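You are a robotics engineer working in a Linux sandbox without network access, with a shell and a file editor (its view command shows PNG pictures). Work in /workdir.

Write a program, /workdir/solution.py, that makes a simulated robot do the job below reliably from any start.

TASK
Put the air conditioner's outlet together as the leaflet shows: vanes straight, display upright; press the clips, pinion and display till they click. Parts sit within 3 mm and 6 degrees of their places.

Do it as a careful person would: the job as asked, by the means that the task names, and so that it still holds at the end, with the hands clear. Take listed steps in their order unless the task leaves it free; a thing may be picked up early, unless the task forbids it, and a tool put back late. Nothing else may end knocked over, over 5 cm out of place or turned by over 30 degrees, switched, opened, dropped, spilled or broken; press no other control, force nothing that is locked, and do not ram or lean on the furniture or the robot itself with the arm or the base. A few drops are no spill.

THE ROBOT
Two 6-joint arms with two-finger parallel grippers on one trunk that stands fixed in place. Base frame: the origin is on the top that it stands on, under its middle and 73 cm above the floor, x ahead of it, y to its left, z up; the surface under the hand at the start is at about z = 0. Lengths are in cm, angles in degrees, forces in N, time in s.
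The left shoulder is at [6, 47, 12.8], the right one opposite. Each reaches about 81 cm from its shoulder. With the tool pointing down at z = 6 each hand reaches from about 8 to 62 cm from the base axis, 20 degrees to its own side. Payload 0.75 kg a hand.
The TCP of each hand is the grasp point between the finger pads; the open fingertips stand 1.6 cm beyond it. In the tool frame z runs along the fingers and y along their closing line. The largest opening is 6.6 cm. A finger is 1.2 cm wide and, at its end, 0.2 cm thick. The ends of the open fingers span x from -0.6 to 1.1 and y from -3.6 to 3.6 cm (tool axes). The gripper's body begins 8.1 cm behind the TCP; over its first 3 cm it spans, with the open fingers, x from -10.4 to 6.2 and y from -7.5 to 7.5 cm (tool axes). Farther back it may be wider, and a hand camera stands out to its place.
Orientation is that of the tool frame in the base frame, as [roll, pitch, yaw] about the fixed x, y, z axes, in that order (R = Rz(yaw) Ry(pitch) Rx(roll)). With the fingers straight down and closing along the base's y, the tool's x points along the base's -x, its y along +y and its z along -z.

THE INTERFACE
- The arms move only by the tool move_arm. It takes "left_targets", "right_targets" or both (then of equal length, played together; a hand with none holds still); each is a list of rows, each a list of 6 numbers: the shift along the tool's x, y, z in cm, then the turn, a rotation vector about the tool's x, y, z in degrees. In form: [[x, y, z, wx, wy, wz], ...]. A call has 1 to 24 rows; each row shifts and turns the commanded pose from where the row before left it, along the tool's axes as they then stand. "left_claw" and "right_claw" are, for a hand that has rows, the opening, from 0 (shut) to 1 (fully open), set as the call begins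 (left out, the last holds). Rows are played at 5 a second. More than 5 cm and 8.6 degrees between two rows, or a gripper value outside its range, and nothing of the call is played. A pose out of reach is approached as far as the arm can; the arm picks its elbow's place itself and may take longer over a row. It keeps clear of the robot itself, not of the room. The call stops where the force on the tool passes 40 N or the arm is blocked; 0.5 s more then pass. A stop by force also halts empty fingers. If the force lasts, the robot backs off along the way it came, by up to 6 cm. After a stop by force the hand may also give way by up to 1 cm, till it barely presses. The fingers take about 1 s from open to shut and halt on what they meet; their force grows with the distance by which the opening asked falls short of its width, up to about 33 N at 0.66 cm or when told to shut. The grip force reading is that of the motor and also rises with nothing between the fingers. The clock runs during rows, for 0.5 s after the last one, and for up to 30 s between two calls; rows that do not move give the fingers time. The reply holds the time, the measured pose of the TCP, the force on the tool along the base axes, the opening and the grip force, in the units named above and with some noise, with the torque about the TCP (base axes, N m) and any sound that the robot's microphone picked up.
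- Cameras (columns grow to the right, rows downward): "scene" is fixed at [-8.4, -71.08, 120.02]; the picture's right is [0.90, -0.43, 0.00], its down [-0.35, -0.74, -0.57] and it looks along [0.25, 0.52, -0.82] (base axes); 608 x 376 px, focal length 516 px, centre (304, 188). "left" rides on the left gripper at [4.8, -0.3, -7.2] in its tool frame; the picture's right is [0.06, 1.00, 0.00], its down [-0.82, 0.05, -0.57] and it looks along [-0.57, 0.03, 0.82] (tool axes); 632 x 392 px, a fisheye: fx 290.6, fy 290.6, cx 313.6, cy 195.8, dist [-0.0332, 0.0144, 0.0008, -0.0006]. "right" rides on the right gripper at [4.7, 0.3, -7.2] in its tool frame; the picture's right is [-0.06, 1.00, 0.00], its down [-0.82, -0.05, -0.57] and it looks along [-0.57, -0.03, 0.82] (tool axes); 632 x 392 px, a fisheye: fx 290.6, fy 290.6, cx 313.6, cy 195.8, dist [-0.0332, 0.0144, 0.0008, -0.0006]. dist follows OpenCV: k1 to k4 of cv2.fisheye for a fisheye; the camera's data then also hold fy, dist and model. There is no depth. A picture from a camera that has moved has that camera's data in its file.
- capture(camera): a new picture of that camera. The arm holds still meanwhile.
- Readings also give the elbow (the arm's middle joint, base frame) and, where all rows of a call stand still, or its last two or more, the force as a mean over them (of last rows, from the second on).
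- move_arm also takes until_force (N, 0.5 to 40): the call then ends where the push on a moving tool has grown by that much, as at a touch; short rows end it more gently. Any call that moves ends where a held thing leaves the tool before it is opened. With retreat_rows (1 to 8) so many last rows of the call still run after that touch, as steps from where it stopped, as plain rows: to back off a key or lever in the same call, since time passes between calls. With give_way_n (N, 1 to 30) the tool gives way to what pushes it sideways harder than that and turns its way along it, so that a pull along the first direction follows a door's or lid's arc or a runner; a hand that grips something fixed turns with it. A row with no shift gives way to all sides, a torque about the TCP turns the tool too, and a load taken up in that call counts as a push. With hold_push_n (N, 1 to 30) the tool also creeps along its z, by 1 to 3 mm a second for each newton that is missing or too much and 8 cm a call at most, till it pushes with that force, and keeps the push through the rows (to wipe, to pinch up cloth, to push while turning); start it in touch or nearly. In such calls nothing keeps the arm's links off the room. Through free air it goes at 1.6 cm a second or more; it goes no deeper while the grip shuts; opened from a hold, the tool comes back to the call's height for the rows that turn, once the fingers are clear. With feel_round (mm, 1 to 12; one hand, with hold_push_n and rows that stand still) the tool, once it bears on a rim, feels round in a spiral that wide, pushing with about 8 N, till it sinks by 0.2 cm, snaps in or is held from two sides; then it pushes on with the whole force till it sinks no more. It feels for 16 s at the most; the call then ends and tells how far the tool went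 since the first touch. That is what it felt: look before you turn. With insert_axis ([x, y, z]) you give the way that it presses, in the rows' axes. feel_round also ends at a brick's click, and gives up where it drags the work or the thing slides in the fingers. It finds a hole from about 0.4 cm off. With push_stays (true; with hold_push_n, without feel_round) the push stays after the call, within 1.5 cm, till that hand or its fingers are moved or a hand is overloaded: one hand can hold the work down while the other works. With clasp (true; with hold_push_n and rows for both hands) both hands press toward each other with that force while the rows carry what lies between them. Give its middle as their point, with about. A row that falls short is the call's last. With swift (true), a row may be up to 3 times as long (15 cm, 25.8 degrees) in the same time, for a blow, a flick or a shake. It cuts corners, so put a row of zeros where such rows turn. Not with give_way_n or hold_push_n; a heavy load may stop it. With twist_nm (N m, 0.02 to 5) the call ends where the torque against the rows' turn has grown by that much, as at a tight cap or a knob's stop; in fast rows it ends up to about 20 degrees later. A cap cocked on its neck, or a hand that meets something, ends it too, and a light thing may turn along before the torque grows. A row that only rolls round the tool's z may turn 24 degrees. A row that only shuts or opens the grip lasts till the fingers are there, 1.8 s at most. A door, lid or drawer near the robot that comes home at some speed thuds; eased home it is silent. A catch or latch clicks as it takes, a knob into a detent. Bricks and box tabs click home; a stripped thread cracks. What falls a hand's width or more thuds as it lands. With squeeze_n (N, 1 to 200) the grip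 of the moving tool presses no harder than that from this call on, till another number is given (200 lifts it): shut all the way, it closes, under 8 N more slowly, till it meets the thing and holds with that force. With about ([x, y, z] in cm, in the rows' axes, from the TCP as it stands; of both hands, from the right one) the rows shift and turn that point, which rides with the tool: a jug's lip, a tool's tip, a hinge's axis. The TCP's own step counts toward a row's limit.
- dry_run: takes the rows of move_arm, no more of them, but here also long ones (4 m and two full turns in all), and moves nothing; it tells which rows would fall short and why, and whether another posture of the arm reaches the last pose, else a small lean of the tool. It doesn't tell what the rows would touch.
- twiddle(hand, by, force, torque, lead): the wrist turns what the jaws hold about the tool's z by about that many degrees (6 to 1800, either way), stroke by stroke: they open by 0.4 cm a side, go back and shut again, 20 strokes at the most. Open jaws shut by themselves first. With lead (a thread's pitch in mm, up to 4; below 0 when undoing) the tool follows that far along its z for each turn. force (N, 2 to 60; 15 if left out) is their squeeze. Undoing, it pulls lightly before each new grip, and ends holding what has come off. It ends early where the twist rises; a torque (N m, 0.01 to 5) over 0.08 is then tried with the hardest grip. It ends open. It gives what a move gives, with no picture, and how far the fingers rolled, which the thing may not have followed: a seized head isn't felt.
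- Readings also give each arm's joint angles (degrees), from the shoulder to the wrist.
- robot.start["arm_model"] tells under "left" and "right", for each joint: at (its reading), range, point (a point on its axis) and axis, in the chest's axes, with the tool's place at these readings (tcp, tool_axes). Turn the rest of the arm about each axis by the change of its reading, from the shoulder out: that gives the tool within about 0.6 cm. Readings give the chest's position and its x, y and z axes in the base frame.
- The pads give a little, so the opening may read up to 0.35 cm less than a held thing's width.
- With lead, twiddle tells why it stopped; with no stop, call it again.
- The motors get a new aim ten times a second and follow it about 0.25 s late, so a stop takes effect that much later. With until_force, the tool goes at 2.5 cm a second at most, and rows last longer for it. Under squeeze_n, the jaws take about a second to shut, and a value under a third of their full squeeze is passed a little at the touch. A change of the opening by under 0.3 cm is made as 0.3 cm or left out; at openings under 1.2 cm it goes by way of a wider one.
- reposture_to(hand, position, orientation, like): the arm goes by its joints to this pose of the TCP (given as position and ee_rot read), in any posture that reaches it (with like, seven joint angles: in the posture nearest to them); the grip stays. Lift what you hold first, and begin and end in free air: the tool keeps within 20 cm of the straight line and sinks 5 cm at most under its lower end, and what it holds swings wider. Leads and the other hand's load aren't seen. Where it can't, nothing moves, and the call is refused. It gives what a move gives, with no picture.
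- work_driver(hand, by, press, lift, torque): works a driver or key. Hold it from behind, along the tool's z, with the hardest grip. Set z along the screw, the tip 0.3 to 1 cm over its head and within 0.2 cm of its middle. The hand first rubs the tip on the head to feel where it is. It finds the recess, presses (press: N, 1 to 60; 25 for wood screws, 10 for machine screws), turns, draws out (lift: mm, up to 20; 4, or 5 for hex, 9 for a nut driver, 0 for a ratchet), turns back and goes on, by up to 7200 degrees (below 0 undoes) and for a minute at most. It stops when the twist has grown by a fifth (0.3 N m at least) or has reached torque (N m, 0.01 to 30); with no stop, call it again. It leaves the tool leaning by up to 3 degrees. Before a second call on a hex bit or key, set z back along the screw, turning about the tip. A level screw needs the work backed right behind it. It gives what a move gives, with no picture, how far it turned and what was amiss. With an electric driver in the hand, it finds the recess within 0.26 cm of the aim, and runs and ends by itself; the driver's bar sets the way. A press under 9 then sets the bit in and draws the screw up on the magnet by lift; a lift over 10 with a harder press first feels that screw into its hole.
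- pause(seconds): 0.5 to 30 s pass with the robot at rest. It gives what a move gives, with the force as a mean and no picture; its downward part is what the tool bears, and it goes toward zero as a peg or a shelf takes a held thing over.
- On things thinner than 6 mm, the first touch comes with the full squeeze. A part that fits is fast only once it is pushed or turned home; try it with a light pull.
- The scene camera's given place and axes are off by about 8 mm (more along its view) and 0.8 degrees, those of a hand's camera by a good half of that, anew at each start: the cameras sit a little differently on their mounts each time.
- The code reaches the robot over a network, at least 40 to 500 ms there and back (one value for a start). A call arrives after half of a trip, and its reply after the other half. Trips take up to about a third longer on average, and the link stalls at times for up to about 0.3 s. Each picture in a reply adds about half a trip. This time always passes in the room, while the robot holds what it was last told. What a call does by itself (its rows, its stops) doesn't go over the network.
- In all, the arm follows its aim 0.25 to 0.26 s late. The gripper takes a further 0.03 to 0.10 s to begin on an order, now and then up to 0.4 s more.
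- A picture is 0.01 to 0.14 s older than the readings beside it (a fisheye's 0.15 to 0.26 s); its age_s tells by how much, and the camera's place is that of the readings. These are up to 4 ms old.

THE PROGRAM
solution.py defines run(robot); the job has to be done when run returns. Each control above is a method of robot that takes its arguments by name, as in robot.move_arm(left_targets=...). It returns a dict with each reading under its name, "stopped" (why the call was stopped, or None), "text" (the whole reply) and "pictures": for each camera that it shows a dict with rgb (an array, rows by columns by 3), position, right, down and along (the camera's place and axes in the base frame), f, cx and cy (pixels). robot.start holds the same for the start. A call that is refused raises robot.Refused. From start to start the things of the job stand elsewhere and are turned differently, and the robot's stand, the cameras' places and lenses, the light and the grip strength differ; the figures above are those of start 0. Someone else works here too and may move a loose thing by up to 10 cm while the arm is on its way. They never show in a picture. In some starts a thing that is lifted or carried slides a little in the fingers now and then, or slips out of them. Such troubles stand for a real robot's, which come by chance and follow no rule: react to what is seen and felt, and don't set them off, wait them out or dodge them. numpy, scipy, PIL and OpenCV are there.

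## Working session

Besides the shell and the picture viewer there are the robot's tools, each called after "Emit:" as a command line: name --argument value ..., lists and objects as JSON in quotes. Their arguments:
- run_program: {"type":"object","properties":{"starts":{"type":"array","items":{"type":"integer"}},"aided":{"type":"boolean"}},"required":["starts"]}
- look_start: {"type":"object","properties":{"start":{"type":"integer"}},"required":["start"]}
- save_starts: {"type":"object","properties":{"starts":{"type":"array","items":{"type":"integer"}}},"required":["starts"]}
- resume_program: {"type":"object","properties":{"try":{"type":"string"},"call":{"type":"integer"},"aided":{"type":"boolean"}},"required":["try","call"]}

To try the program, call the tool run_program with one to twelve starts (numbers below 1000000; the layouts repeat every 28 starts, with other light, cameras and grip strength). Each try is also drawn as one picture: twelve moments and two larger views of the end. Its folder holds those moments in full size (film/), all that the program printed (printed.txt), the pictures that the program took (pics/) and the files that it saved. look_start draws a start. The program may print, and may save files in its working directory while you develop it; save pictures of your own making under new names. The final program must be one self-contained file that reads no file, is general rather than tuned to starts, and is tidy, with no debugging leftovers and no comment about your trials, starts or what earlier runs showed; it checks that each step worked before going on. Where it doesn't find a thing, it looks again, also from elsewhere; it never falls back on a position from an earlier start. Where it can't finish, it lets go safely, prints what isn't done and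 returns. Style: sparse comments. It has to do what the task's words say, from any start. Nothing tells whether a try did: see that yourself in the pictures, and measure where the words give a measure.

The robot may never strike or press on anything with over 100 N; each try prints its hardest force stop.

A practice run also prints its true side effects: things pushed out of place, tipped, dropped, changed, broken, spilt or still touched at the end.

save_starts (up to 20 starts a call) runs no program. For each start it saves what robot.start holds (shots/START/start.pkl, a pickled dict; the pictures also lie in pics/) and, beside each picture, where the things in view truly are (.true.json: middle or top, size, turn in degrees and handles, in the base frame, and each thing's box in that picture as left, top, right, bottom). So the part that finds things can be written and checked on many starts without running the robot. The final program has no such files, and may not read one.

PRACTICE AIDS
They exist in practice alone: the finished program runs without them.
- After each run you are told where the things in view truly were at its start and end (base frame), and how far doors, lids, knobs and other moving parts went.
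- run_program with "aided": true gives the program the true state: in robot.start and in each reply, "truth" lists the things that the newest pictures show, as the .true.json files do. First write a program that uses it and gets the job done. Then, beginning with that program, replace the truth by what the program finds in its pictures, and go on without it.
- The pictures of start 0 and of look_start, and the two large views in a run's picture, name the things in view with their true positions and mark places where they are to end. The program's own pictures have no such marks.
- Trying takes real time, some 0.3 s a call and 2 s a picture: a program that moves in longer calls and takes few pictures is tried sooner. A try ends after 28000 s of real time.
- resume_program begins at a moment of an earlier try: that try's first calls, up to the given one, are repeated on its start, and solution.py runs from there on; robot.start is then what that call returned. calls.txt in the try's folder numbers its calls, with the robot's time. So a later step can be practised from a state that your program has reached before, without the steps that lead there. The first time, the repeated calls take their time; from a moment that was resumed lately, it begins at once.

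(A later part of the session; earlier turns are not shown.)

View /workdir/tmp/m.png

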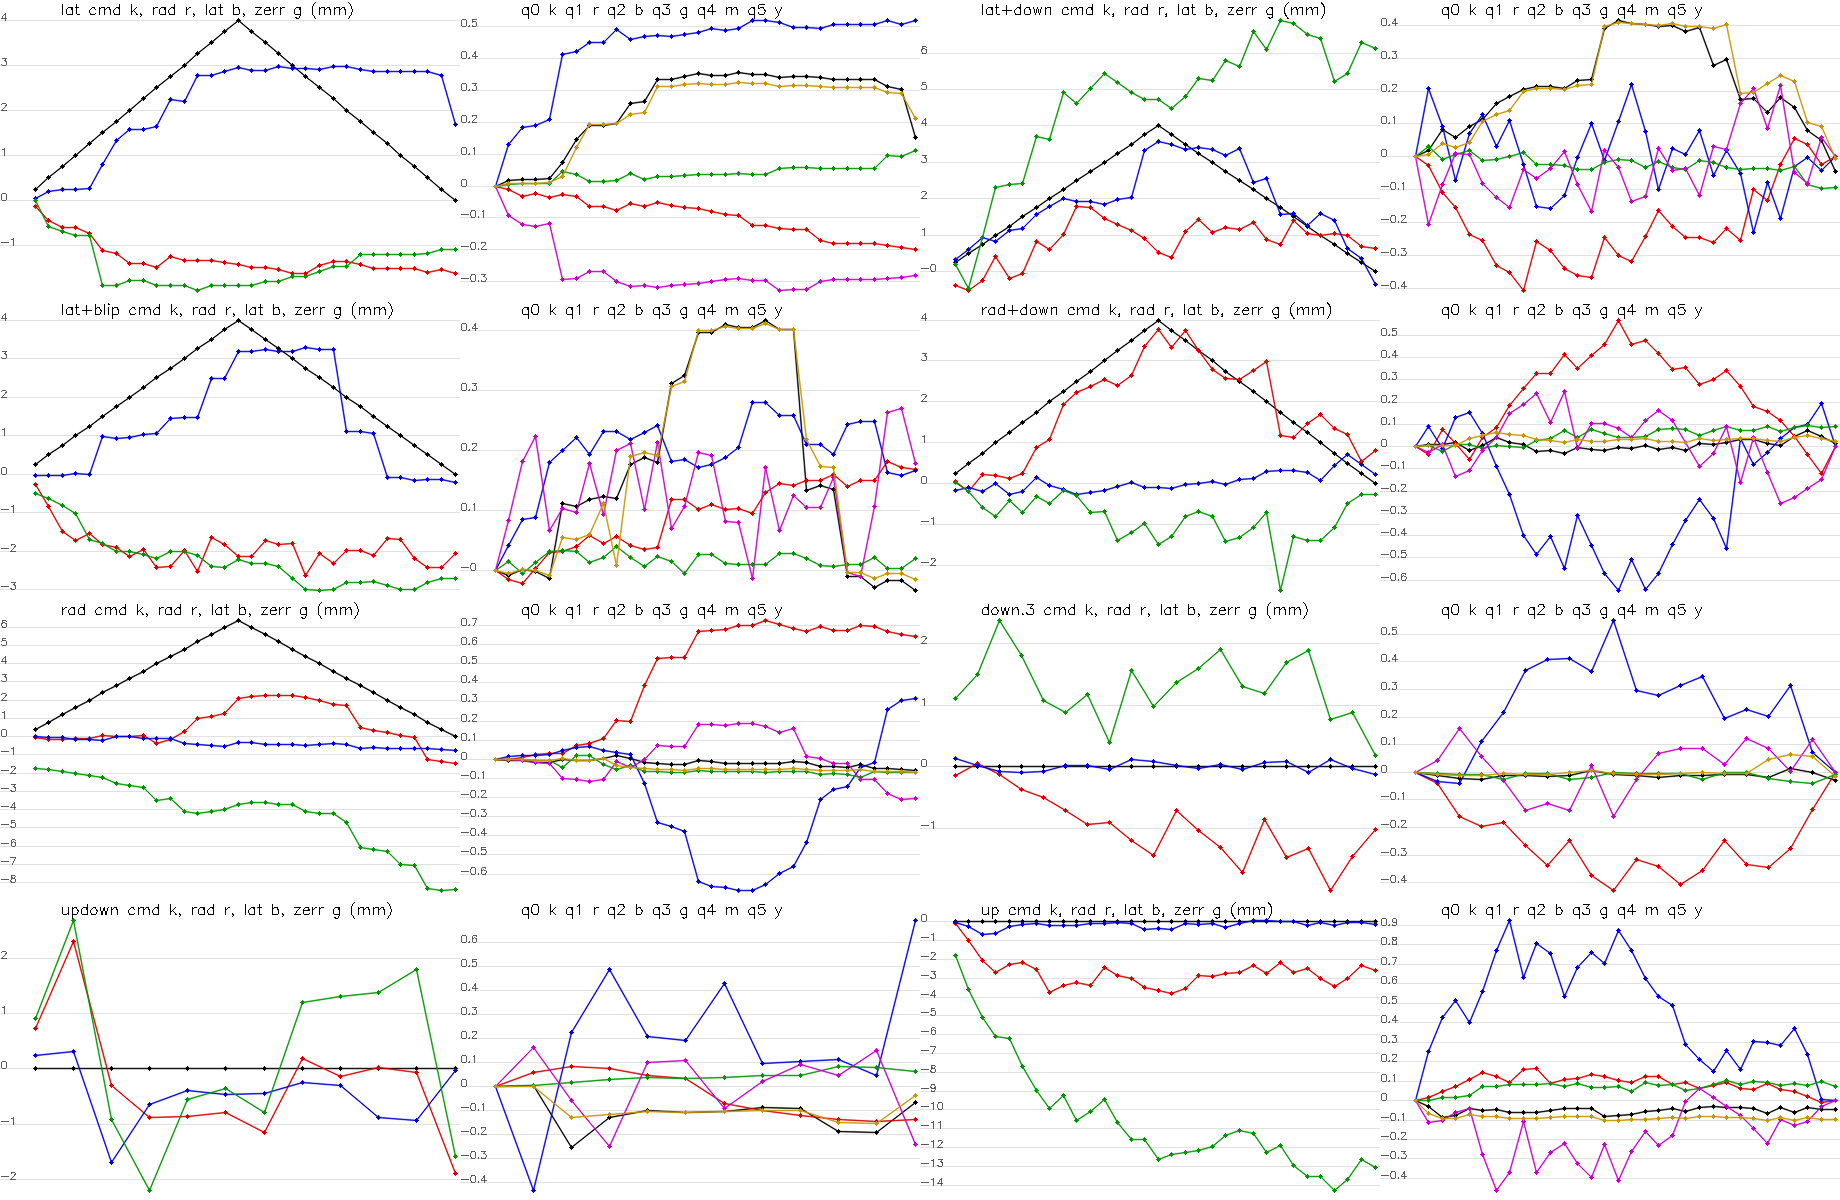

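```bash
cd /workdir && ls -la . src tmp runs | head -120 && wc -l src/*.py && cat build.py debug.py
```

```text
.:
total 136
drwxr-xr-x  8 agent agent  4096 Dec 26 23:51 .
drwxr-xr-x 22 root  root   4096 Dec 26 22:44 ..
-rw-r--r--  1 agent agent   200 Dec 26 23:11 build.py
-rw-r--r--  1 agent agent  2762 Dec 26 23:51 debug.py
-rw-r--r--  1 agent agent  7197 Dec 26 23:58 dev.py
-rw-r--r--  1 agent agent  1404 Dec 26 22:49 kin.py
-rw-r--r--  1 agent agent  1378 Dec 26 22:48 lib0.py
drwxr-xr-x  2 agent agent  4096 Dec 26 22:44 pics
drwxr-xr-x 29 agent agent  4096 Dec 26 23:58 runs
drwxr-xr-x 30 agent agent  4096 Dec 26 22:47 shots
-rw-r--r--  1 agent agent 73812 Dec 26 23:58 solution.py
drwxr-xr-x  2 agent agent  4096 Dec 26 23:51 src
drwxr-xr-x  3 agent agent  4096 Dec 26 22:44 start0
drwxr-xr-x  2 agent agent  4096 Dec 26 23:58 tmp
-rw-r--r--  1 agent agent   624 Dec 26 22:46 tools_m.py

runs:
total 116
drwxr-xr-x 29 agent agent 4096 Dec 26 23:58 .
drwxr-xr-x  8 agent agent 4096 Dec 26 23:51 ..
drwxr-xr-x  3 agent agent 4096 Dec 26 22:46 002_start1
drwxr-xr-x  4 agent agent 4096 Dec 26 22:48 004_start0
drwxr-xr-x  4 agent agent 4096 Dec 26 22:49 005_start0
drwxr-xr-x  4 agent agent 4096 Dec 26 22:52 006_start0
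drwxr-xr-x  4 agent agent 4096 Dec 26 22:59 007_start0
drwxr-xr-x  4 agent agent 4096 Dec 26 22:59 007_start3
drwxr-xr-x  4 agent agent 4096 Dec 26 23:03 008_start0
drwxr-xr-x  4 agent agent 4096 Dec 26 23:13 009_start0
drwxr-xr-x  4 agent agent 4096 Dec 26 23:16 010_start0
drwxr-xr-x  4 agent agent 4096 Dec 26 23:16 010_start3
drwxr-xr-x  4 agent agent 4096 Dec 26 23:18 011_start0
drwxr-xr-x  4 agent agent 4096 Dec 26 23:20 012_start0
drwxr-xr-x  4 agent agent 4096 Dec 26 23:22 013_start0
drwxr-xr-x  4 agent agent 4096 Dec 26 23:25 014_start0
drwxr-xr-x  4 agent agent 4096 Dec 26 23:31 015_start0
drwxr-xr-x  4 agent agent 4096 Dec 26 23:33 016_start1
drwxr-xr-x  4 agent agent 4096 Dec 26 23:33 016_start10
drwxr-xr-x  4 agent agent 4096 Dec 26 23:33 016_start13
drwxr-xr-x  4 agent agent 4096 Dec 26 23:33 016_start16
drwxr-xr-x  4 agent agent 4096 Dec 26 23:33 016_start21
drwxr-xr-x  4 agent agent 4096 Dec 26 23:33 016_start27
drwxr-xr-x  4 agent agent 4096 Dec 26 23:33 016_start7
drwxr-xr-x  4 agent agent 4096 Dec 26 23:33 016_start9
drwxr-xr-x  4 agent agent 4096 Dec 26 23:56 017_start0
drwxr-xr-x  4 agent agent 4096 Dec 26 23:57 017_start21
drwxr-xr-x  4 agent agent 4096 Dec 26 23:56 017_start9
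drwxr-xr-x  4 agent agent 4096 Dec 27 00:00 018_start0

src:
total 96
drwxr-xr-x 2 agent agent  4096 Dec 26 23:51 .
drwxr-xr-x 8 agent agent  4096 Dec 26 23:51 ..
-rw-r--r-- 1 agent agent 10259 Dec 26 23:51 a_geometry.py
-rw-r--r-- 1 agent agent  8472 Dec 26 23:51 b_parts.py
-rw-r--r-- 1 agent agent 10296 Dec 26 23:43 c_vision.py
-rw-r--r-- 1 agent agent 10287 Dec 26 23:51 d_find.py
-rw-r--r-- 1 agent agent 10842 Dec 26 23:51 e_arm.py
-rw-r--r-- 1 agent agent 10441 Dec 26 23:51 f_bench.py
-rw-r--r-- 1 agent agent  6489 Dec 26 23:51 g_scout.py
-rw-r--r-- 1 agent agent  5423 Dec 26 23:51 h_hands.py

tmp:
total 133752
drwxr-xr-x 2 agent agent      4096 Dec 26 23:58 .
drwxr-xr-x 8 agent agent      4096 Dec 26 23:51 ..
-rw-r--r-- 1 agent agent       736 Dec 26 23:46 cache.py
-rw-r--r-- 1 agent agent 107470665 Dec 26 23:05 cal.pkl
-rw-r--r-- 1 agent agent      2893 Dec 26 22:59 cal.py
-rw-r--r-- 1 agent agent      1588 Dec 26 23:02 cal2.py
-rw-r--r-- 1 agent agent       307 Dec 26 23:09 cal3.py
-rw-r--r-- 1 agent agent      3406 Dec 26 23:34 col.py
-rw-r--r-- 1 agent agent     56108 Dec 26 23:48 d1.pkl
-rw-r--r-- 1 agent agent     56193 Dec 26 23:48 d2.pkl
-rw-r--r-- 1 agent agent      1569 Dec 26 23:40 det.py
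-rw-r--r-- 1 agent agent      1022 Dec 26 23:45 det2.py
-rw-r--r-- 1 agent agent      1439 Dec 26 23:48 eval.py
-rw-r--r-- 1 agent agent      2114 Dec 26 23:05 fit_f.py
-rw-r--r-- 1 agent agent      2782 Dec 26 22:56 fit_h.py
-rw-r--r-- 1 agent agent       827 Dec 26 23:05 fit_h2.py
-rw-r--r-- 1 agent agent      3408 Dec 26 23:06 fit_p.py
-rw-r--r-- 1 agent agent      2020 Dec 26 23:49 fit_r.py
-rw-r--r-- 1 agent agent      1920 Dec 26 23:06 fit_v.py
-rw-r--r-- 1 agent agent      1707 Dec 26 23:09 fric.py
-rw-r--r-- 1 agent agent      3229 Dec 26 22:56 h.pkl
-rw-r--r-- 1 agent agent      1063 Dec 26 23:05 h2.pkl
-rw-r--r-- 1 agent agent  27764828 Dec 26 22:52 log6.pkl
-rw-r--r-- 1 agent agent    477717 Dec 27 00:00 m.png
-rw-r--r-- 1 agent agent    987578 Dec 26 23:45 m2.png
-rw-r--r-- 1 agent agent      5560 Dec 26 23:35 o.txt
-rw-r--r-- 1 agent agent       726 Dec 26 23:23 plot2.py
-rw-r--r-- 1 agent agent       912 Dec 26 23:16 plotj.py
-rw-r--r-- 1 agent agent      1070 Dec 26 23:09 s0.txt
-rw-r--r-- 1 agent agent      1068 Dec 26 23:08 s1.txt
-rw-r--r-- 1 agent agent      1274 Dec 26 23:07 stats.py
-rw-r--r-- 1 agent agent      2144 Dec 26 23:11 t1.py
-rw-r--r-- 1 agent agent       826 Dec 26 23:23 t2.py
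-rw-r--r-- 1 agent agent      1900 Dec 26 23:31 t3.py
-rw-r--r-- 1 agent agent      1640 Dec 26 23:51 t4.py
-rw-r--r-- 1 agent agent      1301 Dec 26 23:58 t5.py
-rw-r--r-- 1 agent agent      2956 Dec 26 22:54 tri.py
-rw-r--r-- 1 agent agent       735 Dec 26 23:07 v.pkl
-rw-r--r-- 1 agent agent       524 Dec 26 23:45 zb.py
  257 src/a_geometry.py
  154 src/b_parts.py
  209 src/c_vision.py
  182 src/d_find.py
  222 src/e_arm.py
  209 src/f_bench.py
  124 src/g_scout.py
  101 src/h_hands.py
 1458 total
import glob,sys
src=''.join(open(f).read() for f in sorted(glob.glob('/workdir/src/[a-y]_*.py')))
for extra in sys.argv[1:]: src+='\n\n'+open(extra).read()
open('/workdir/solution.py','w').write(src)
import pickle,time,traceback,os
np.set_printoptions(suppress=True,precision=2,linewidth=200)
NAMES={id(globals()[n]):n for n in 'HOUSING VANE BAR FLAP CLIP MOTOR PINION DISPLAY FULL_TRAY BAR_REST'.split()}
DBG=dict(n=-1,calls=0,views=[],fits={},bench=None,quiet=False)
def _cap(self,f=Arm.capture):
    v=f(self); DBG['n']+=1; v.number=DBG['n']; v.side=self.side; v.width=self.width; DBG['views'].append(v); v.fits=[]; return v
Arm.capture=_cap
def fit(view,bodies,about,cov,*a,f=fit,**k):
    r=f(view,bodies,about,cov,*a,**k); n=NAMES.get(id(bodies[0].shape),'F')
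    view.fits.append((n,inv(view.pose)@r[0]@bodies[0].pose,r[1])); return r
def _look(self,arm,f=Bench.look):
    DBG['bench']=self; before=arm.predict(arm.q); v=f(self,arm)
    if v.fits:
        n,T,s=v.fits[0]; seen=self.housing.pose@inv(T)@inv(arm.mount); p=apply(arm.pose,PAD)
        print('[%d %s H %.2f d%s r%.2f]'%(v.number,arm.side[0],s,10*gap(before,arm.pose,p)[:3],10*norm(gap(seen,arm.pose,p)[:3])))
    else: print('[%d %s]'%(v.number,arm.side[0]))
    return v
Bench.look=_look
def _send(self,rows,aim,free=True,f=Arm.send,**o):
    r=f(self,rows,aim,free,**o); DBG['calls']+=1
    snd={k:v for k,v in self.reply.items() if 'sound' in k or 'heard' in k or 'micro' in k}
    if r or snd: print('   SEND',self.side,r,snd)
    return r
Arm.send=_send
def _check(self,shape,pose,prop=0,shift=.25,f=Finder.check):
    s=f(self,shape,pose,prop,shift)
    if DBG.get('checks'): print('     check',NAMES.get(id(shape)),'%.2f sup %.2f shown %.2f'%(s.merit,self.view.fits[-1][2],s.shown),gap(pose,s.pose,s.middle))
    return s
Finder.check=_check
def _track(self,arm,view,part,shift=.3,f=Scout.track):
    DBG['checks']=True; r=f(self,arm,view,part,shift); DBG['checks']=False; return r
Scout.track=_track
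def _grip(self,arm,view,loose=1.0,f=Handler.feel_grip):
    g=arm.grip; r=f(self,arm,view,loose); print('     grip %.2f'%r,gap(g,arm.grip,PAD),'w %.2f'%arm.width); return r
Handler.feel_grip=_grip
def dump():
    b=DBG['bench']; out=[]
    for v in DBG['views']:
        out.append(dict(n=v.number,side=v.side,width=v.width,pose=v.pose,tool=v.pose@inv(getattr(b,v.side).mount),tag='',fits=v.fits,pic=dict(rgb=cv2.imencode('.png',v.rgb)[1],f=v.focal[0],fy=v.focal[1],cx=v.centre[0],cy=v.centre[1],dist=v.dist,model='fisheye')))
    pickle.dump(dict(H=b.housing.pose,views=out,tints={a.side:np.median(a.tints,0) for a in b.arms if a.tints},parts=[(p.kind.name,p.pose) for p in b.parts],fixtures=[f.pose for f in b.fixtures],leaflet=b.leaflet.pose),open('log.pkl','wb'))
    print('cpu %.0f calls %d pics %d'%(time.process_time(),DBG['calls'],len(out)))
def run(robot,f=run):
    try: f(robot)
    except Exception: traceback.print_exc(file=__import__('sys').stdout)
    finally: dump()
```

```bash
cd /workdir && cat src/a_geometry.py src/b_parts.py
```

```text
from collections import Counter, namedtuple
from contextlib import suppress
from functools import cached_property, lru_cache
from itertools import product

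import cv2
import numpy as np
from scipy.linalg import block_diag
from scipy.spatial import ConvexHull
from scipy.spatial.transform import Rotation

X, Y, Z = np.eye(3)
norm = np.linalg.norm


# ---------------------------------------------------------------- poses (4 x 4, cm, degrees)

def move(x, y=None, z=None):
    T = np.eye(4)
    T[:3, 3] = x if y is None else (x, y, z)
    return T


def turn(axis, degrees, about=(0, 0, 0)):
    T = np.eye(4)
    T[:3, :3] = Rotation.from_rotvec(np.asarray(axis, float) * degrees, degrees=True).as_matrix()
    T[:3, 3] = about - T[:3, :3] @ about
    return T


def inv(T):
    out = np.eye(4)
    out[:3, :3] = T[:3, :3].T
    out[:3, 3] = -T[:3, :3].T @ T[:3, 3]
    return out


def apply(T, points):
    return np.asarray(points, float) @ T[:3, :3].T + T[:3, 3]


def rotvec(R):
    return Rotation.from_matrix(R[:3, :3]).as_rotvec(degrees=True)


def nudge(v, about):
    """The motion that shifts the point `about` by v[:3] and turns round it by v[3:]."""
    return move(v[:3]) @ turn(v[3:], 1, np.asarray(about, float))


def nudges(v, about):
    out = np.tile(np.eye(4), (len(v), 1, 1))
    out[:, :3, :3] = Rotation.from_rotvec(v[:, 3:], degrees=True).as_matrix()
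    out[:, :3, 3] = v[:, :3] + about - (out[:, :3, :3] @ np.asarray(about)[..., None])[..., 0]
    return out


def swivel(a, b):
    """The least turn that takes direction a to direction b."""
    axis = np.cross(a, b)
    return turn(unit(axis if norm(axis) > 1e-6 else np.cross(a, (.6, .8, 0) if abs(a[2]) > .1 else Z)), angle(a, b))


def gap(A, B, about=None):
    """The six numbers v for which nudge(v, about) @ A is B."""
    about = A[:3, 3] if about is None else about
    D = B @ inv(A)
    return np.r_[apply(D, about) - about, rotvec(D)]


def dot(a, b):
    return sum(a[..., i] * b[..., i] for i in range(a.shape[-1]))


def unit(v):
    v = np.asarray(v, float)
    return v / (norm(v, axis=-1, keepdims=True) + 1e-12)


def wrap(degrees, period=360):
    return (degrees + period / 2) % period - period / 2


def heading(v):
    return np.degrees(np.arctan2(v[1], v[0]))


def angle(a, b):
    return np.degrees(np.arccos(np.clip(unit(a) @ unit(b), -1, 1)))


# ---------------------------------------------------------------- shapes made of convex solids

class Solid:
    """The convex hull of two matching rings of corners."""

    def __init__(self, ring0, ring1, colour, round_=False):
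        a, b = np.asarray(ring0, float), np.asarray(ring1, float)
        n = len(a)
        self.corners = np.vstack([a, b])
        self.centre = (self.corners.min(0) + self.corners.max(0)) / 2
        self.radius = norm(self.corners - self.centre, axis=1).max()
        self.colour, self.round = np.asarray(colour, float), round_
        a2, b2 = np.roll(a, -1, 0), np.roll(b, -1, 0)
        normals = unit(np.vstack([np.cross(b2 - a, b - a2), np.cross(a, a2).sum(0), np.cross(b, b2).sum(0)]))
        anchors = np.vstack([(a + a2 + b + b2) / 4, a.mean(0), b.mean(0)])
        normals *= np.sign(((anchors - self.corners.mean(0)) * normals).sum(1))[:, None]
        self.normals, self.offsets = normals, (normals * anchors).sum(1)
        self.edges = []
        for i in range(n):
            self.edges += [(a[i], a2[i], i, n, False), (b[i], b2[i], i, n + 1, False)]
            bend = angle(normals[i], normals[(i - 1) % n])
            self.edges.append((a[i], b[i], i, (i - 1) % n, round_ and bend < 50))

    def moved(self, T):
        return Solid(*np.split(apply(T, self.corners), 2), self.colour, self.round)

    def distance(self, points):
        return (self.normals @ points.T - self.offsets[:, None]).max(0)


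def prism(outline, lo, hi, colour, axis=2, round_=False):
    outline = np.asarray(outline, float)
    return Solid(np.insert(outline, axis, lo, 1), np.insert(outline, axis, hi, 1), colour, round_)


def box(x0, x1, y0, y1, z0, z1, colour):
    return prism([(x0, y0), (x1, y0), (x1, y1), (x0, y1)], z0, z1, colour)


def rod(u, v, r0, lo, hi, colour, r1=None, axis=2, sides=16):
    t = np.arange(sides) * 2 * np.pi / sides
    ring = np.c_[np.cos(t), np.sin(t)] * (1 + 1.6 / sides ** 2)
    r1 = r0 if r1 is None else r1
    return Solid(np.insert((u, v) + r0 * ring, axis, lo, 1), np.insert((u, v) + r1 * ring, axis, hi, 1), colour, True)


class Shape:
    def __init__(self, solids, spacing=0.12, counts=None):
        self.solids = solids
        self.corners = np.vstack([s.corners for s in solids])
        self.lo, self.hi = self.corners.min(0), self.corners.max(0)
        self.centre, self.radius = (self.lo + self.hi) / 2, norm(self.hi - self.lo) / 2
        self.centres = np.array([s.centre for s in solids])
        self.radii = np.array([s.radius for s in solids])
        edges = [(a, b, s.normals[i], s.normals[j], soft) for s in solids for a, b, i, j, soft in s.edges]
        a, b, n1, n2, soft = (np.array(column) for column in zip(*edges))
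        length = norm(b - a, axis=1)
        if counts is None:
            counts = np.maximum(1, np.round(np.minimum(length, 2 + (length - 2) / 3) / spacing)).astype(int)
        self.counts = counts
        e = np.repeat(np.arange(len(a)), counts)
        t = np.concatenate([(np.arange(c) + .5) / c for c in counts])
        self.points = a[e] + t[:, None] * (b - a)[e]
        self.tangents, self.n1, self.n2, self.soft = unit(b - a)[e], n1[e], n2[e], soft[e]
        self.outer = self.distance(self.points) > -.01

    def distance(self, points):
        return np.min([s.distance(points) for s in self.solids], axis=0)

    @cached_property
    def skin(self):
        """Points spread over the surface, with their normals, their colours and the area each stands for."""
        rng, found = np.random.default_rng(0), []
        hulls = [ConvexHull(s.corners) for s in self.solids]
        shares = np.array([h.area for h in hulls]) ** .7
        for solid, hull, share in zip(self.solids, hulls, shares / shares.sum()):
            facets, n = hull.points[hull.simplices], int(900 * share) + 1
            areas = norm(np.cross(facets[:, 1] - facets[:, 0], facets[:, 2] - facets[:, 0]), axis=1)
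            i = np.searchsorted(areas.cumsum() / areas.sum(), (np.arange(n) + .5) / n)
            points = (rng.dirichlet((1, 1, 1), n)[..., None] * facets[i]).sum(1)
            found.append(np.c_[points, hull.equations[i, :3], np.tile([*solid.colour, hull.area / n], (n, 1))])
        found = rng.permutation(np.vstack(found))
        found = found[self.distance(found[:, :3] + .005 * found[:, 3:6]) > 0]
        return found[:, :3], found[:, 3:6], found[:, 6:9], found[:, 9]

    @cached_property
    def stances(self):
        """The poses in which it can lie on a table, and how likely each is."""
        volumes = [ConvexHull(s.corners).volume for s in self.solids]
        middle = np.average([s.corners.mean(0) for s in self.solids], 0, volumes)
        planes = ConvexHull(self.corners).equations
        poses, odds = [], []
        for plane in np.unique(planes.round(5), axis=0):
            height = -plane[:3] @ middle - plane[3]
            if (planes @ [*(middle + height * plane[:3]), 1]).max() < 1e-3:
                poses.append(move(0, 0, height) @ swivel(plane[:3], -Z) @ move(-middle))
                odds.append(ConvexHull(apply(poses[-1], self.corners)[self.corners @ plane[:3] + plane[3] > -.02, :2]).volume)
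        return np.array(poses), np.sqrt(odds) / np.sqrt(odds).sum()


class Body:
    def __init__(self, shape, pose):
        self.shape, self.pose = shape, pose

    @property
    def middle(self):
        return apply(self.pose, self.shape.centre)

    def distance(self, points, reach=3.0):
        """Signed distance of points from the body, capped at `reach`."""
        local = apply(inv(self.pose), points)
        out = np.full(len(local), reach)
        near = np.flatnonzero(((local > self.shape.lo - reach) & (local < self.shape.hi + reach)).all(1))
        if len(near):
            out[near] = np.minimum(reach, self.shape.distance(local[near]))
        return out


def clearance(ours, theirs, reach=2.0):
    """The least distance between two sets of bodies, capped at `reach`."""
    least = reach
    for a in ours:
        for b in theirs:
            if norm(a.middle - b.middle) < a.shape.radius + b.shape.radius + reach:
                for one, other in ((a, b), (b, a)):
                    least = min(least, one.distance(apply(other.pose, other.shape.points[::2]), reach).min())
    return least


def lowest(bodies):
    return min(apply(b.pose, b.shape.corners)[:, 2].min() for b in bodies)


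def cast(origin, rays, bodies):
    """For each ray: how far it gets, the index of the body hit (-1: the table) and the colour seen."""
    depth = np.where(rays[:, 2] < -1e-3, -origin[2] / np.minimum(rays[:, 2], -1e-3), 1e3)
    which = np.full(len(rays), -1)
    colour = np.tile(TABLE, (len(rays), 1))
    for k, body in enumerate(bodies):
        shape, back = body.shape, inv(body.pose)
        o, d = apply(back, origin), rays @ back[:3, :3].T
        c = shape.centre - o
        near = np.flatnonzero(c @ c - np.maximum(d @ c, 0) ** 2 < shape.radius ** 2)
        if not len(near):
            continue
        c = shape.centres - o
        close = c @ d[near].T > np.sqrt(np.maximum(dot(c, c) - shape.radii ** 2, 0))[:, None]
        close[dot(c, c) < shape.radii ** 2] = True
        for j in np.flatnonzero(close.any(1)):
            solid, i = shape.solids[j], near[close[j]]
            slope = solid.normals @ d[i].T + 1e-12
            t = (solid.offsets - solid.normals @ o)[:, None] / slope
            entry = np.where(slope < 0, t, -1e9)
            first = entry.max(0)
            hit = (first < np.where(slope > 0, t, 1e9).min(0)) & (first > 0) & (first < depth[i])
            i = i[hit]
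            depth[i], which[i] = first[hit], k
            colour[i] = shaded(solid.colour, solid.normals @ body.pose[2, :3])[entry[:, hit].argmax(0)]
    return depth, which, colour


def shaded(colour, up):
    return colour * (.55 + .45 * np.maximum(up, -.4))[..., None]


TABLE = np.array([105., 78, 60])


# ---------------------------------------------------------------- the parts
# Housing axes: x toward its tall wall, y toward the display, z up. Each part's axes are parallel to
# these when it is in its place.

WHITE, FLOOR, GREY, BLACK = (200, 200, 200), (130, 132, 136), (130, 132, 136), (43, 40, 36)
BLUE, WOOD, CREAM, BRASS = (76, 113, 163), (185, 150, 98), (202, 190, 161), (143, 110, 54)
DECK = .8
PEG_X, PEG_TOP = 1.38, 2.49
PEG_Y = [12.75, 9.25, 5.75, 2.25, -2.25, -5.75, -9.25, -12.75]
POST_X, POST_Y, POST_TOP = -3.22, 15.1, 3.8
SLOT, RIM = 2.6, 1.59
CRANK = 3.0
MOTOR_AT, DISPLAY_AT = (2.58, -18.06), (1.78, 18.06)


def housing_shape():
    s = [box(-6.42, 6.42, -20.2, 20.2, 0, DECK, WHITE), box(-6.03, 6.02, -14.3, 14.3, DECK, DECK + .01, FLOOR),
         box(6.02, 6.42, -20.2, 20.2, DECK, 2.89, WHITE), box(-6.42, -6.03, -14.38, 14.38, DECK, 2.76, WHITE)]
    s += [rod(PEG_X, y, .215, DECK, PEG_TOP, WHITE, sides=10) for y in PEG_Y]
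    for side in (-1, 1):
        y0, y1 = side * POST_Y - .58, side * POST_Y + .58
        s += [box(POST_X - .99, POST_X + .99, y0, y1, DECK, SLOT, WHITE),
              box(POST_X - .99, POST_X - .41, y0, y1, SLOT, POST_TOP, WHITE),
              box(POST_X + .41, POST_X + .99, y0, y1, SLOT, POST_TOP, WHITE),
              box(6.42, 8.35, side * 17 - 1.2, side * 17 + 1.2, 0, .5, (170, 170, 176))]
    (x, y), (u, v) = DISPLAY_AT, MOTOR_AT
    rims = [(x - 3.19, x - 2.85, y - 1.97, y + 1.97), (x + 2.85, x + 3.19, y - 1.97, y + 1.97),
            (x - 2.85, x + 2.85, y - 1.97, y - 1.63), (x - 2.85, x + 2.85, y + 1.63, y + 1.97),
            (u - 3.41, u - 2.9, v - 1.96, v + 1.96), (u + 1.45, u + 1.96, v - 1.96, v + 1.96),
            (u - 2.9, u + 1.45, v - 1.96, v - 1.45), (u - 2.9, u + 1.45, v + 1.45, v + 1.96),
            (u - 2.9, u - 1.45, v - 1.45, v - .8), (u - 2.9, u - 1.45, v + .8, v + 1.45)]
    return Shape(s + [box(*rim, DECK, RIM, WHITE) for rim in rims])


def vane_shape():
    blade = [(-1.38, 2.25), (1.77, 2.25), (1.77, 5.15), (1.43, 5.48), (-1.04, 4.87), (-1.38, 4.53)]
    return Shape([rod(0, 0, .64, 0, 2.07, BLACK), rod(0, 0, .64, 2.07, 2.56, BLACK, .13),
                  prism(blade, -.118, .118, BLACK, axis=1), box(.3, 3.77, -.118, .118, 0, 2.98, BLACK),
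                  rod(CRANK, 0, .49, 2.98, 3.18, BLACK, sides=12), rod(CRANK, 0, .205, 3.18, 4.12, BLACK, sides=8),
                  rod(CRANK, 0, .205, 4.12, 4.36, BLACK, .05, sides=8)])


def bar_shape():
    ends = [-6.2] + [(i - 1.5) * 3.5 + k * .33 for i in range(4) for k in (-1, 1)] + [6.2]
    s = [box(-.65, -.33, -6.2, 6.2, 0, .4, GREY), box(.33, .65, -6.2, 6.2, 0, .4, GREY)]
    s += [box(-.33, .33, a, b, 0, .4, GREY) for a, b in zip(ends[::2], ends[1::2])]
    return Shape(s + [box(-.45, .45, -.64, .64, .4, 2.4, GREY)])


def flap_shape():
    section = [(-3.69, -.24), (-3.69, -.15), (-2.4, .4), (-.8, .66), (.2, .5), (.8, .08), (.8, -.2), (-1, -.35)]
    return Shape([prism(section, -14.13, 14.13, WHITE, axis=1, round_=True),
                  rod(0, 0, .28, -16, -14.1, WHITE, axis=1, sides=12), rod(0, 0, .28, 14.1, 16, WHITE, axis=1, sides=12)])


def clip_shape():
    return Shape([box(-1.35, 1.35, -.6, .6, 1.06, 1.5, BLUE), box(-1.35, -1.07, -.6, .6, 0, 1.06, BLUE),
                  box(1.07, 1.35, -.6, .6, 0, 1.06, BLUE)], .07)


def motor_shape():
    return Shape([rod(0, 0, 1.4, 0, 1.89, (71, 48, 30), sides=24), rod(0, 0, 1.4, 1.89, 1.9, (152, 147, 132), sides=24),
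                  box(-2.21, -1.1, -.75, .75, 0, 1.67, (42, 64, 116)), rod(0, 0, .45, 1.9, 2.1, BRASS),
                  rod(0, 0, .25, 2.1, 2.9, BRASS, sides=12)])


def pinion_shape():
    return Shape([rod(0, 0, .65, 0, .86, CREAM), rod(0, 0, 1.08, .86, 1.7, CREAM, sides=24)])


def display_shape():
    return Shape([box(-2.8, 2.8, -1.6, 1.6, 0, 2.2, (46, 46, 46)), box(-2.32, 2.32, -1.3, 1.3, 2.2, 2.21, (34, 34, 36)),
                  box(-1.39, -1.0, -.54, .54, 2.21, 2.22, (95, 166, 194))])


@lru_cache(40)
def fingers_shape(opening):
    """Both fingers in tool axes; only their straight front part is matched with pictures."""
    def ring(side, x0, x1, y0, y1, z):
        return [(x, side * (opening / 2 + y), z) for x, y in ((x0, y0), (x1, y0), (x1, y1), (x0, y1))]

    s = []
    for side in (-1, 1):
        rings = [ring(side, -.19, .81, 0, .15, TIP), ring(side, -1.83, 1.72, .45, 2.21, -3),
                 ring(side, -2.8, 2.7, .6, 2.7, -4.8), ring(side, -2.4, 2.3, .6, 2.7, -8.1)]
        s += [Solid(a, b, (34, 34, 34)) for a, b in zip(rings, rings[1:])]
    shape = Shape(s, .06)
    shape.outer &= shape.points[:, 2] > -2.2
    return shape


TIP = 1.62
PAD = np.array([.31, 0, TIP])
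HOUSING, VANE, BAR, FLAP = housing_shape(), vane_shape(), bar_shape(), flap_shape()
CLIP, MOTOR, PINION, DISPLAY = clip_shape(), motor_shape(), pinion_shape(), display_shape()
TRAY = Shape([box(-2.78, 13.53, -8.58, 8.58, 0, .8, WOOD)])
TRAY_PEGS = [move(8.8 * row, 4.2 * (i - 1.5), .8) for row in (0, 1) for i in range(4)]
FULL_TRAY = Shape(TRAY.solids + [s.moved(T) for T in TRAY_PEGS for s in VANE.solids[:4]], .3)
BAR_REST = Shape([box(-4.5, 4.5, -4, -3, 0, 1.2, WOOD), box(-4.5, 4.5, 3, 4, 0, 1.2, WOOD), box(-.7, .7, -3, 3, 0, .45, WOOD)])
FLAP_REST = Shape([box(-4.25, .95, y - .5, y + .5, 0, 1.1, WOOD) for y in (-9, 9)])
LEAFLET = Shape([prism([(0, 0), (12, 27.5), (13, 0)], -20.7, 20.7, (230, 222, 210), axis=1),
                 box(13, 25, -20.7, 20.7, 0, .2, WHITE)], .7)
PALM = Shape([box(-2.4, 2.4, -7.5, 7.5, -11.1, -8.1, BLACK), box(-10.4, 6.2, -3.5, 3.5, -14, -8.1, BLACK),
              box(3.8, 6, -1.5, 1.5, -8.1, -7, BLACK), box(-5, 5, -5, 5, -23, -11.1, BLACK)], .7)
POLE = Shape([rod(0, 0, 4.6, 0, 4.5, BLACK), rod(0, 0, 2.4, 4.5, 60, BLACK)], .7)
ARM_BASE = Shape([rod(0, 0, 10.2, 0, 1, BLACK), rod(0, 0, 6.6, 1, 9.5, BLACK), rod(0, 0, 4.8, 9.5, 18, BLACK)], .7)


class Kind:
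    """A sort of part: how it is first found lying, which turns leave it alike, and where it can be pinched.

    A pinch is a point, a closing axis, a width and a cost. The first `fitting` of them serve to put it in its place.
    """

    def __init__(self, name, shape, usual, twins, pinches, fitting=1, prop=0):
        self.name, self.shape, self.twins, self.prop = name, shape, [np.eye(4), *twins], prop
        self.usual = np.array(usual), np.ones(len(usual)) / len(usual)
        self.pinches, self.fitting = pinches, fitting

    @cached_property
    def grasps(self):
        """Poses of the tool on the part, each with its width, its cost and whether it serves for fitting."""
        found = []
        for i, (point, axis, width, cost) in enumerate(self.pinches):
            down = -Z if abs(axis[2]) < .5 else X
            for pitch, sign, shallow in product(range(-180, 180, 5), (1, -1), (0, .3, .6)):
                G = np.eye(4)
                G[:3, :3] = turn(axis, pitch)[:3, :3] @ np.c_[np.cross(sign * axis, down), sign * axis, down]
                G[:3, 3] = point - G[:3, :3] @ (PAD + (shallow - .5) * Z)
                if self.shape.distance(apply(G, fingers_shape(round(width + .15, 2)).points[::9])).min() > -.03:
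                    found.append(Grasp(G, width, cost + 5 * shallow, i < self.fitting and abs(pitch) <= 30))
        return found


Grasp = namedtuple('Grasp', 'pose width cost fitting')
UPRIGHT, HALF_TURN = [np.eye(4)], [turn(Z, 180)]
VANES = Kind('vane', VANE, UPRIGHT, [], [((.1, 0, 3.8), Y, .24, 0), ((.2, 0, 4), X, 3.15, 3)])
BARS = Kind('link bar', BAR, UPRIGHT * 2 + [turn(Y, 96)], HALF_TURN,
            [((0, 0, 1.45), X, .9, 0), ((0, 0, 1.45), Y, 1.28, 1)], fitting=2, prop=8)
FLAPS = Kind('flap', FLAP, UPRIGHT, [], [((-1.445, y, -.15), X, 4.49, abs(y) / 3) for y in (0, -3, 3)], fitting=3, prop=3)
CLIPS = Kind('clip', CLIP, [turn(X, 90)], HALF_TURN, [((0, 0, .95), X, 2.7, 0), ((0, 0, 1.2), Y, 1.2, 2)])
MOTORS = Kind('motor', MOTOR, UPRIGHT, [], [((0, 0, 1.55), Y, 2.8, 0)] + [((0, 0, 1.3), apply(turn(Z, a), Y), 2.8, 1.5) for a in (-30, 30)]
              + [((-.4, 0, 1.2), X, 3.61, 3)], fitting=3)
PINIONS = Kind('pinion', PINION, UPRIGHT, [turn(Z, a) for a in range(30, 360, 30)],
               [((0, 0, 1.25), apply(turn(Z, a), Y), 2.16, 0) for a in range(0, 180, 15)], fitting=12)
DISPLAYS = Kind('display', DISPLAY, UPRIGHT, [], [((0, 0, 1.6), Y, 3.2, 0), ((0, 0, 1.6), X, 5.6, 3)])


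class Part(Body):
    def __init__(self, kind):
        super().__init__(kind.shape, None)
        self.kind, self.seat, self.fallen = kind, None, False
```

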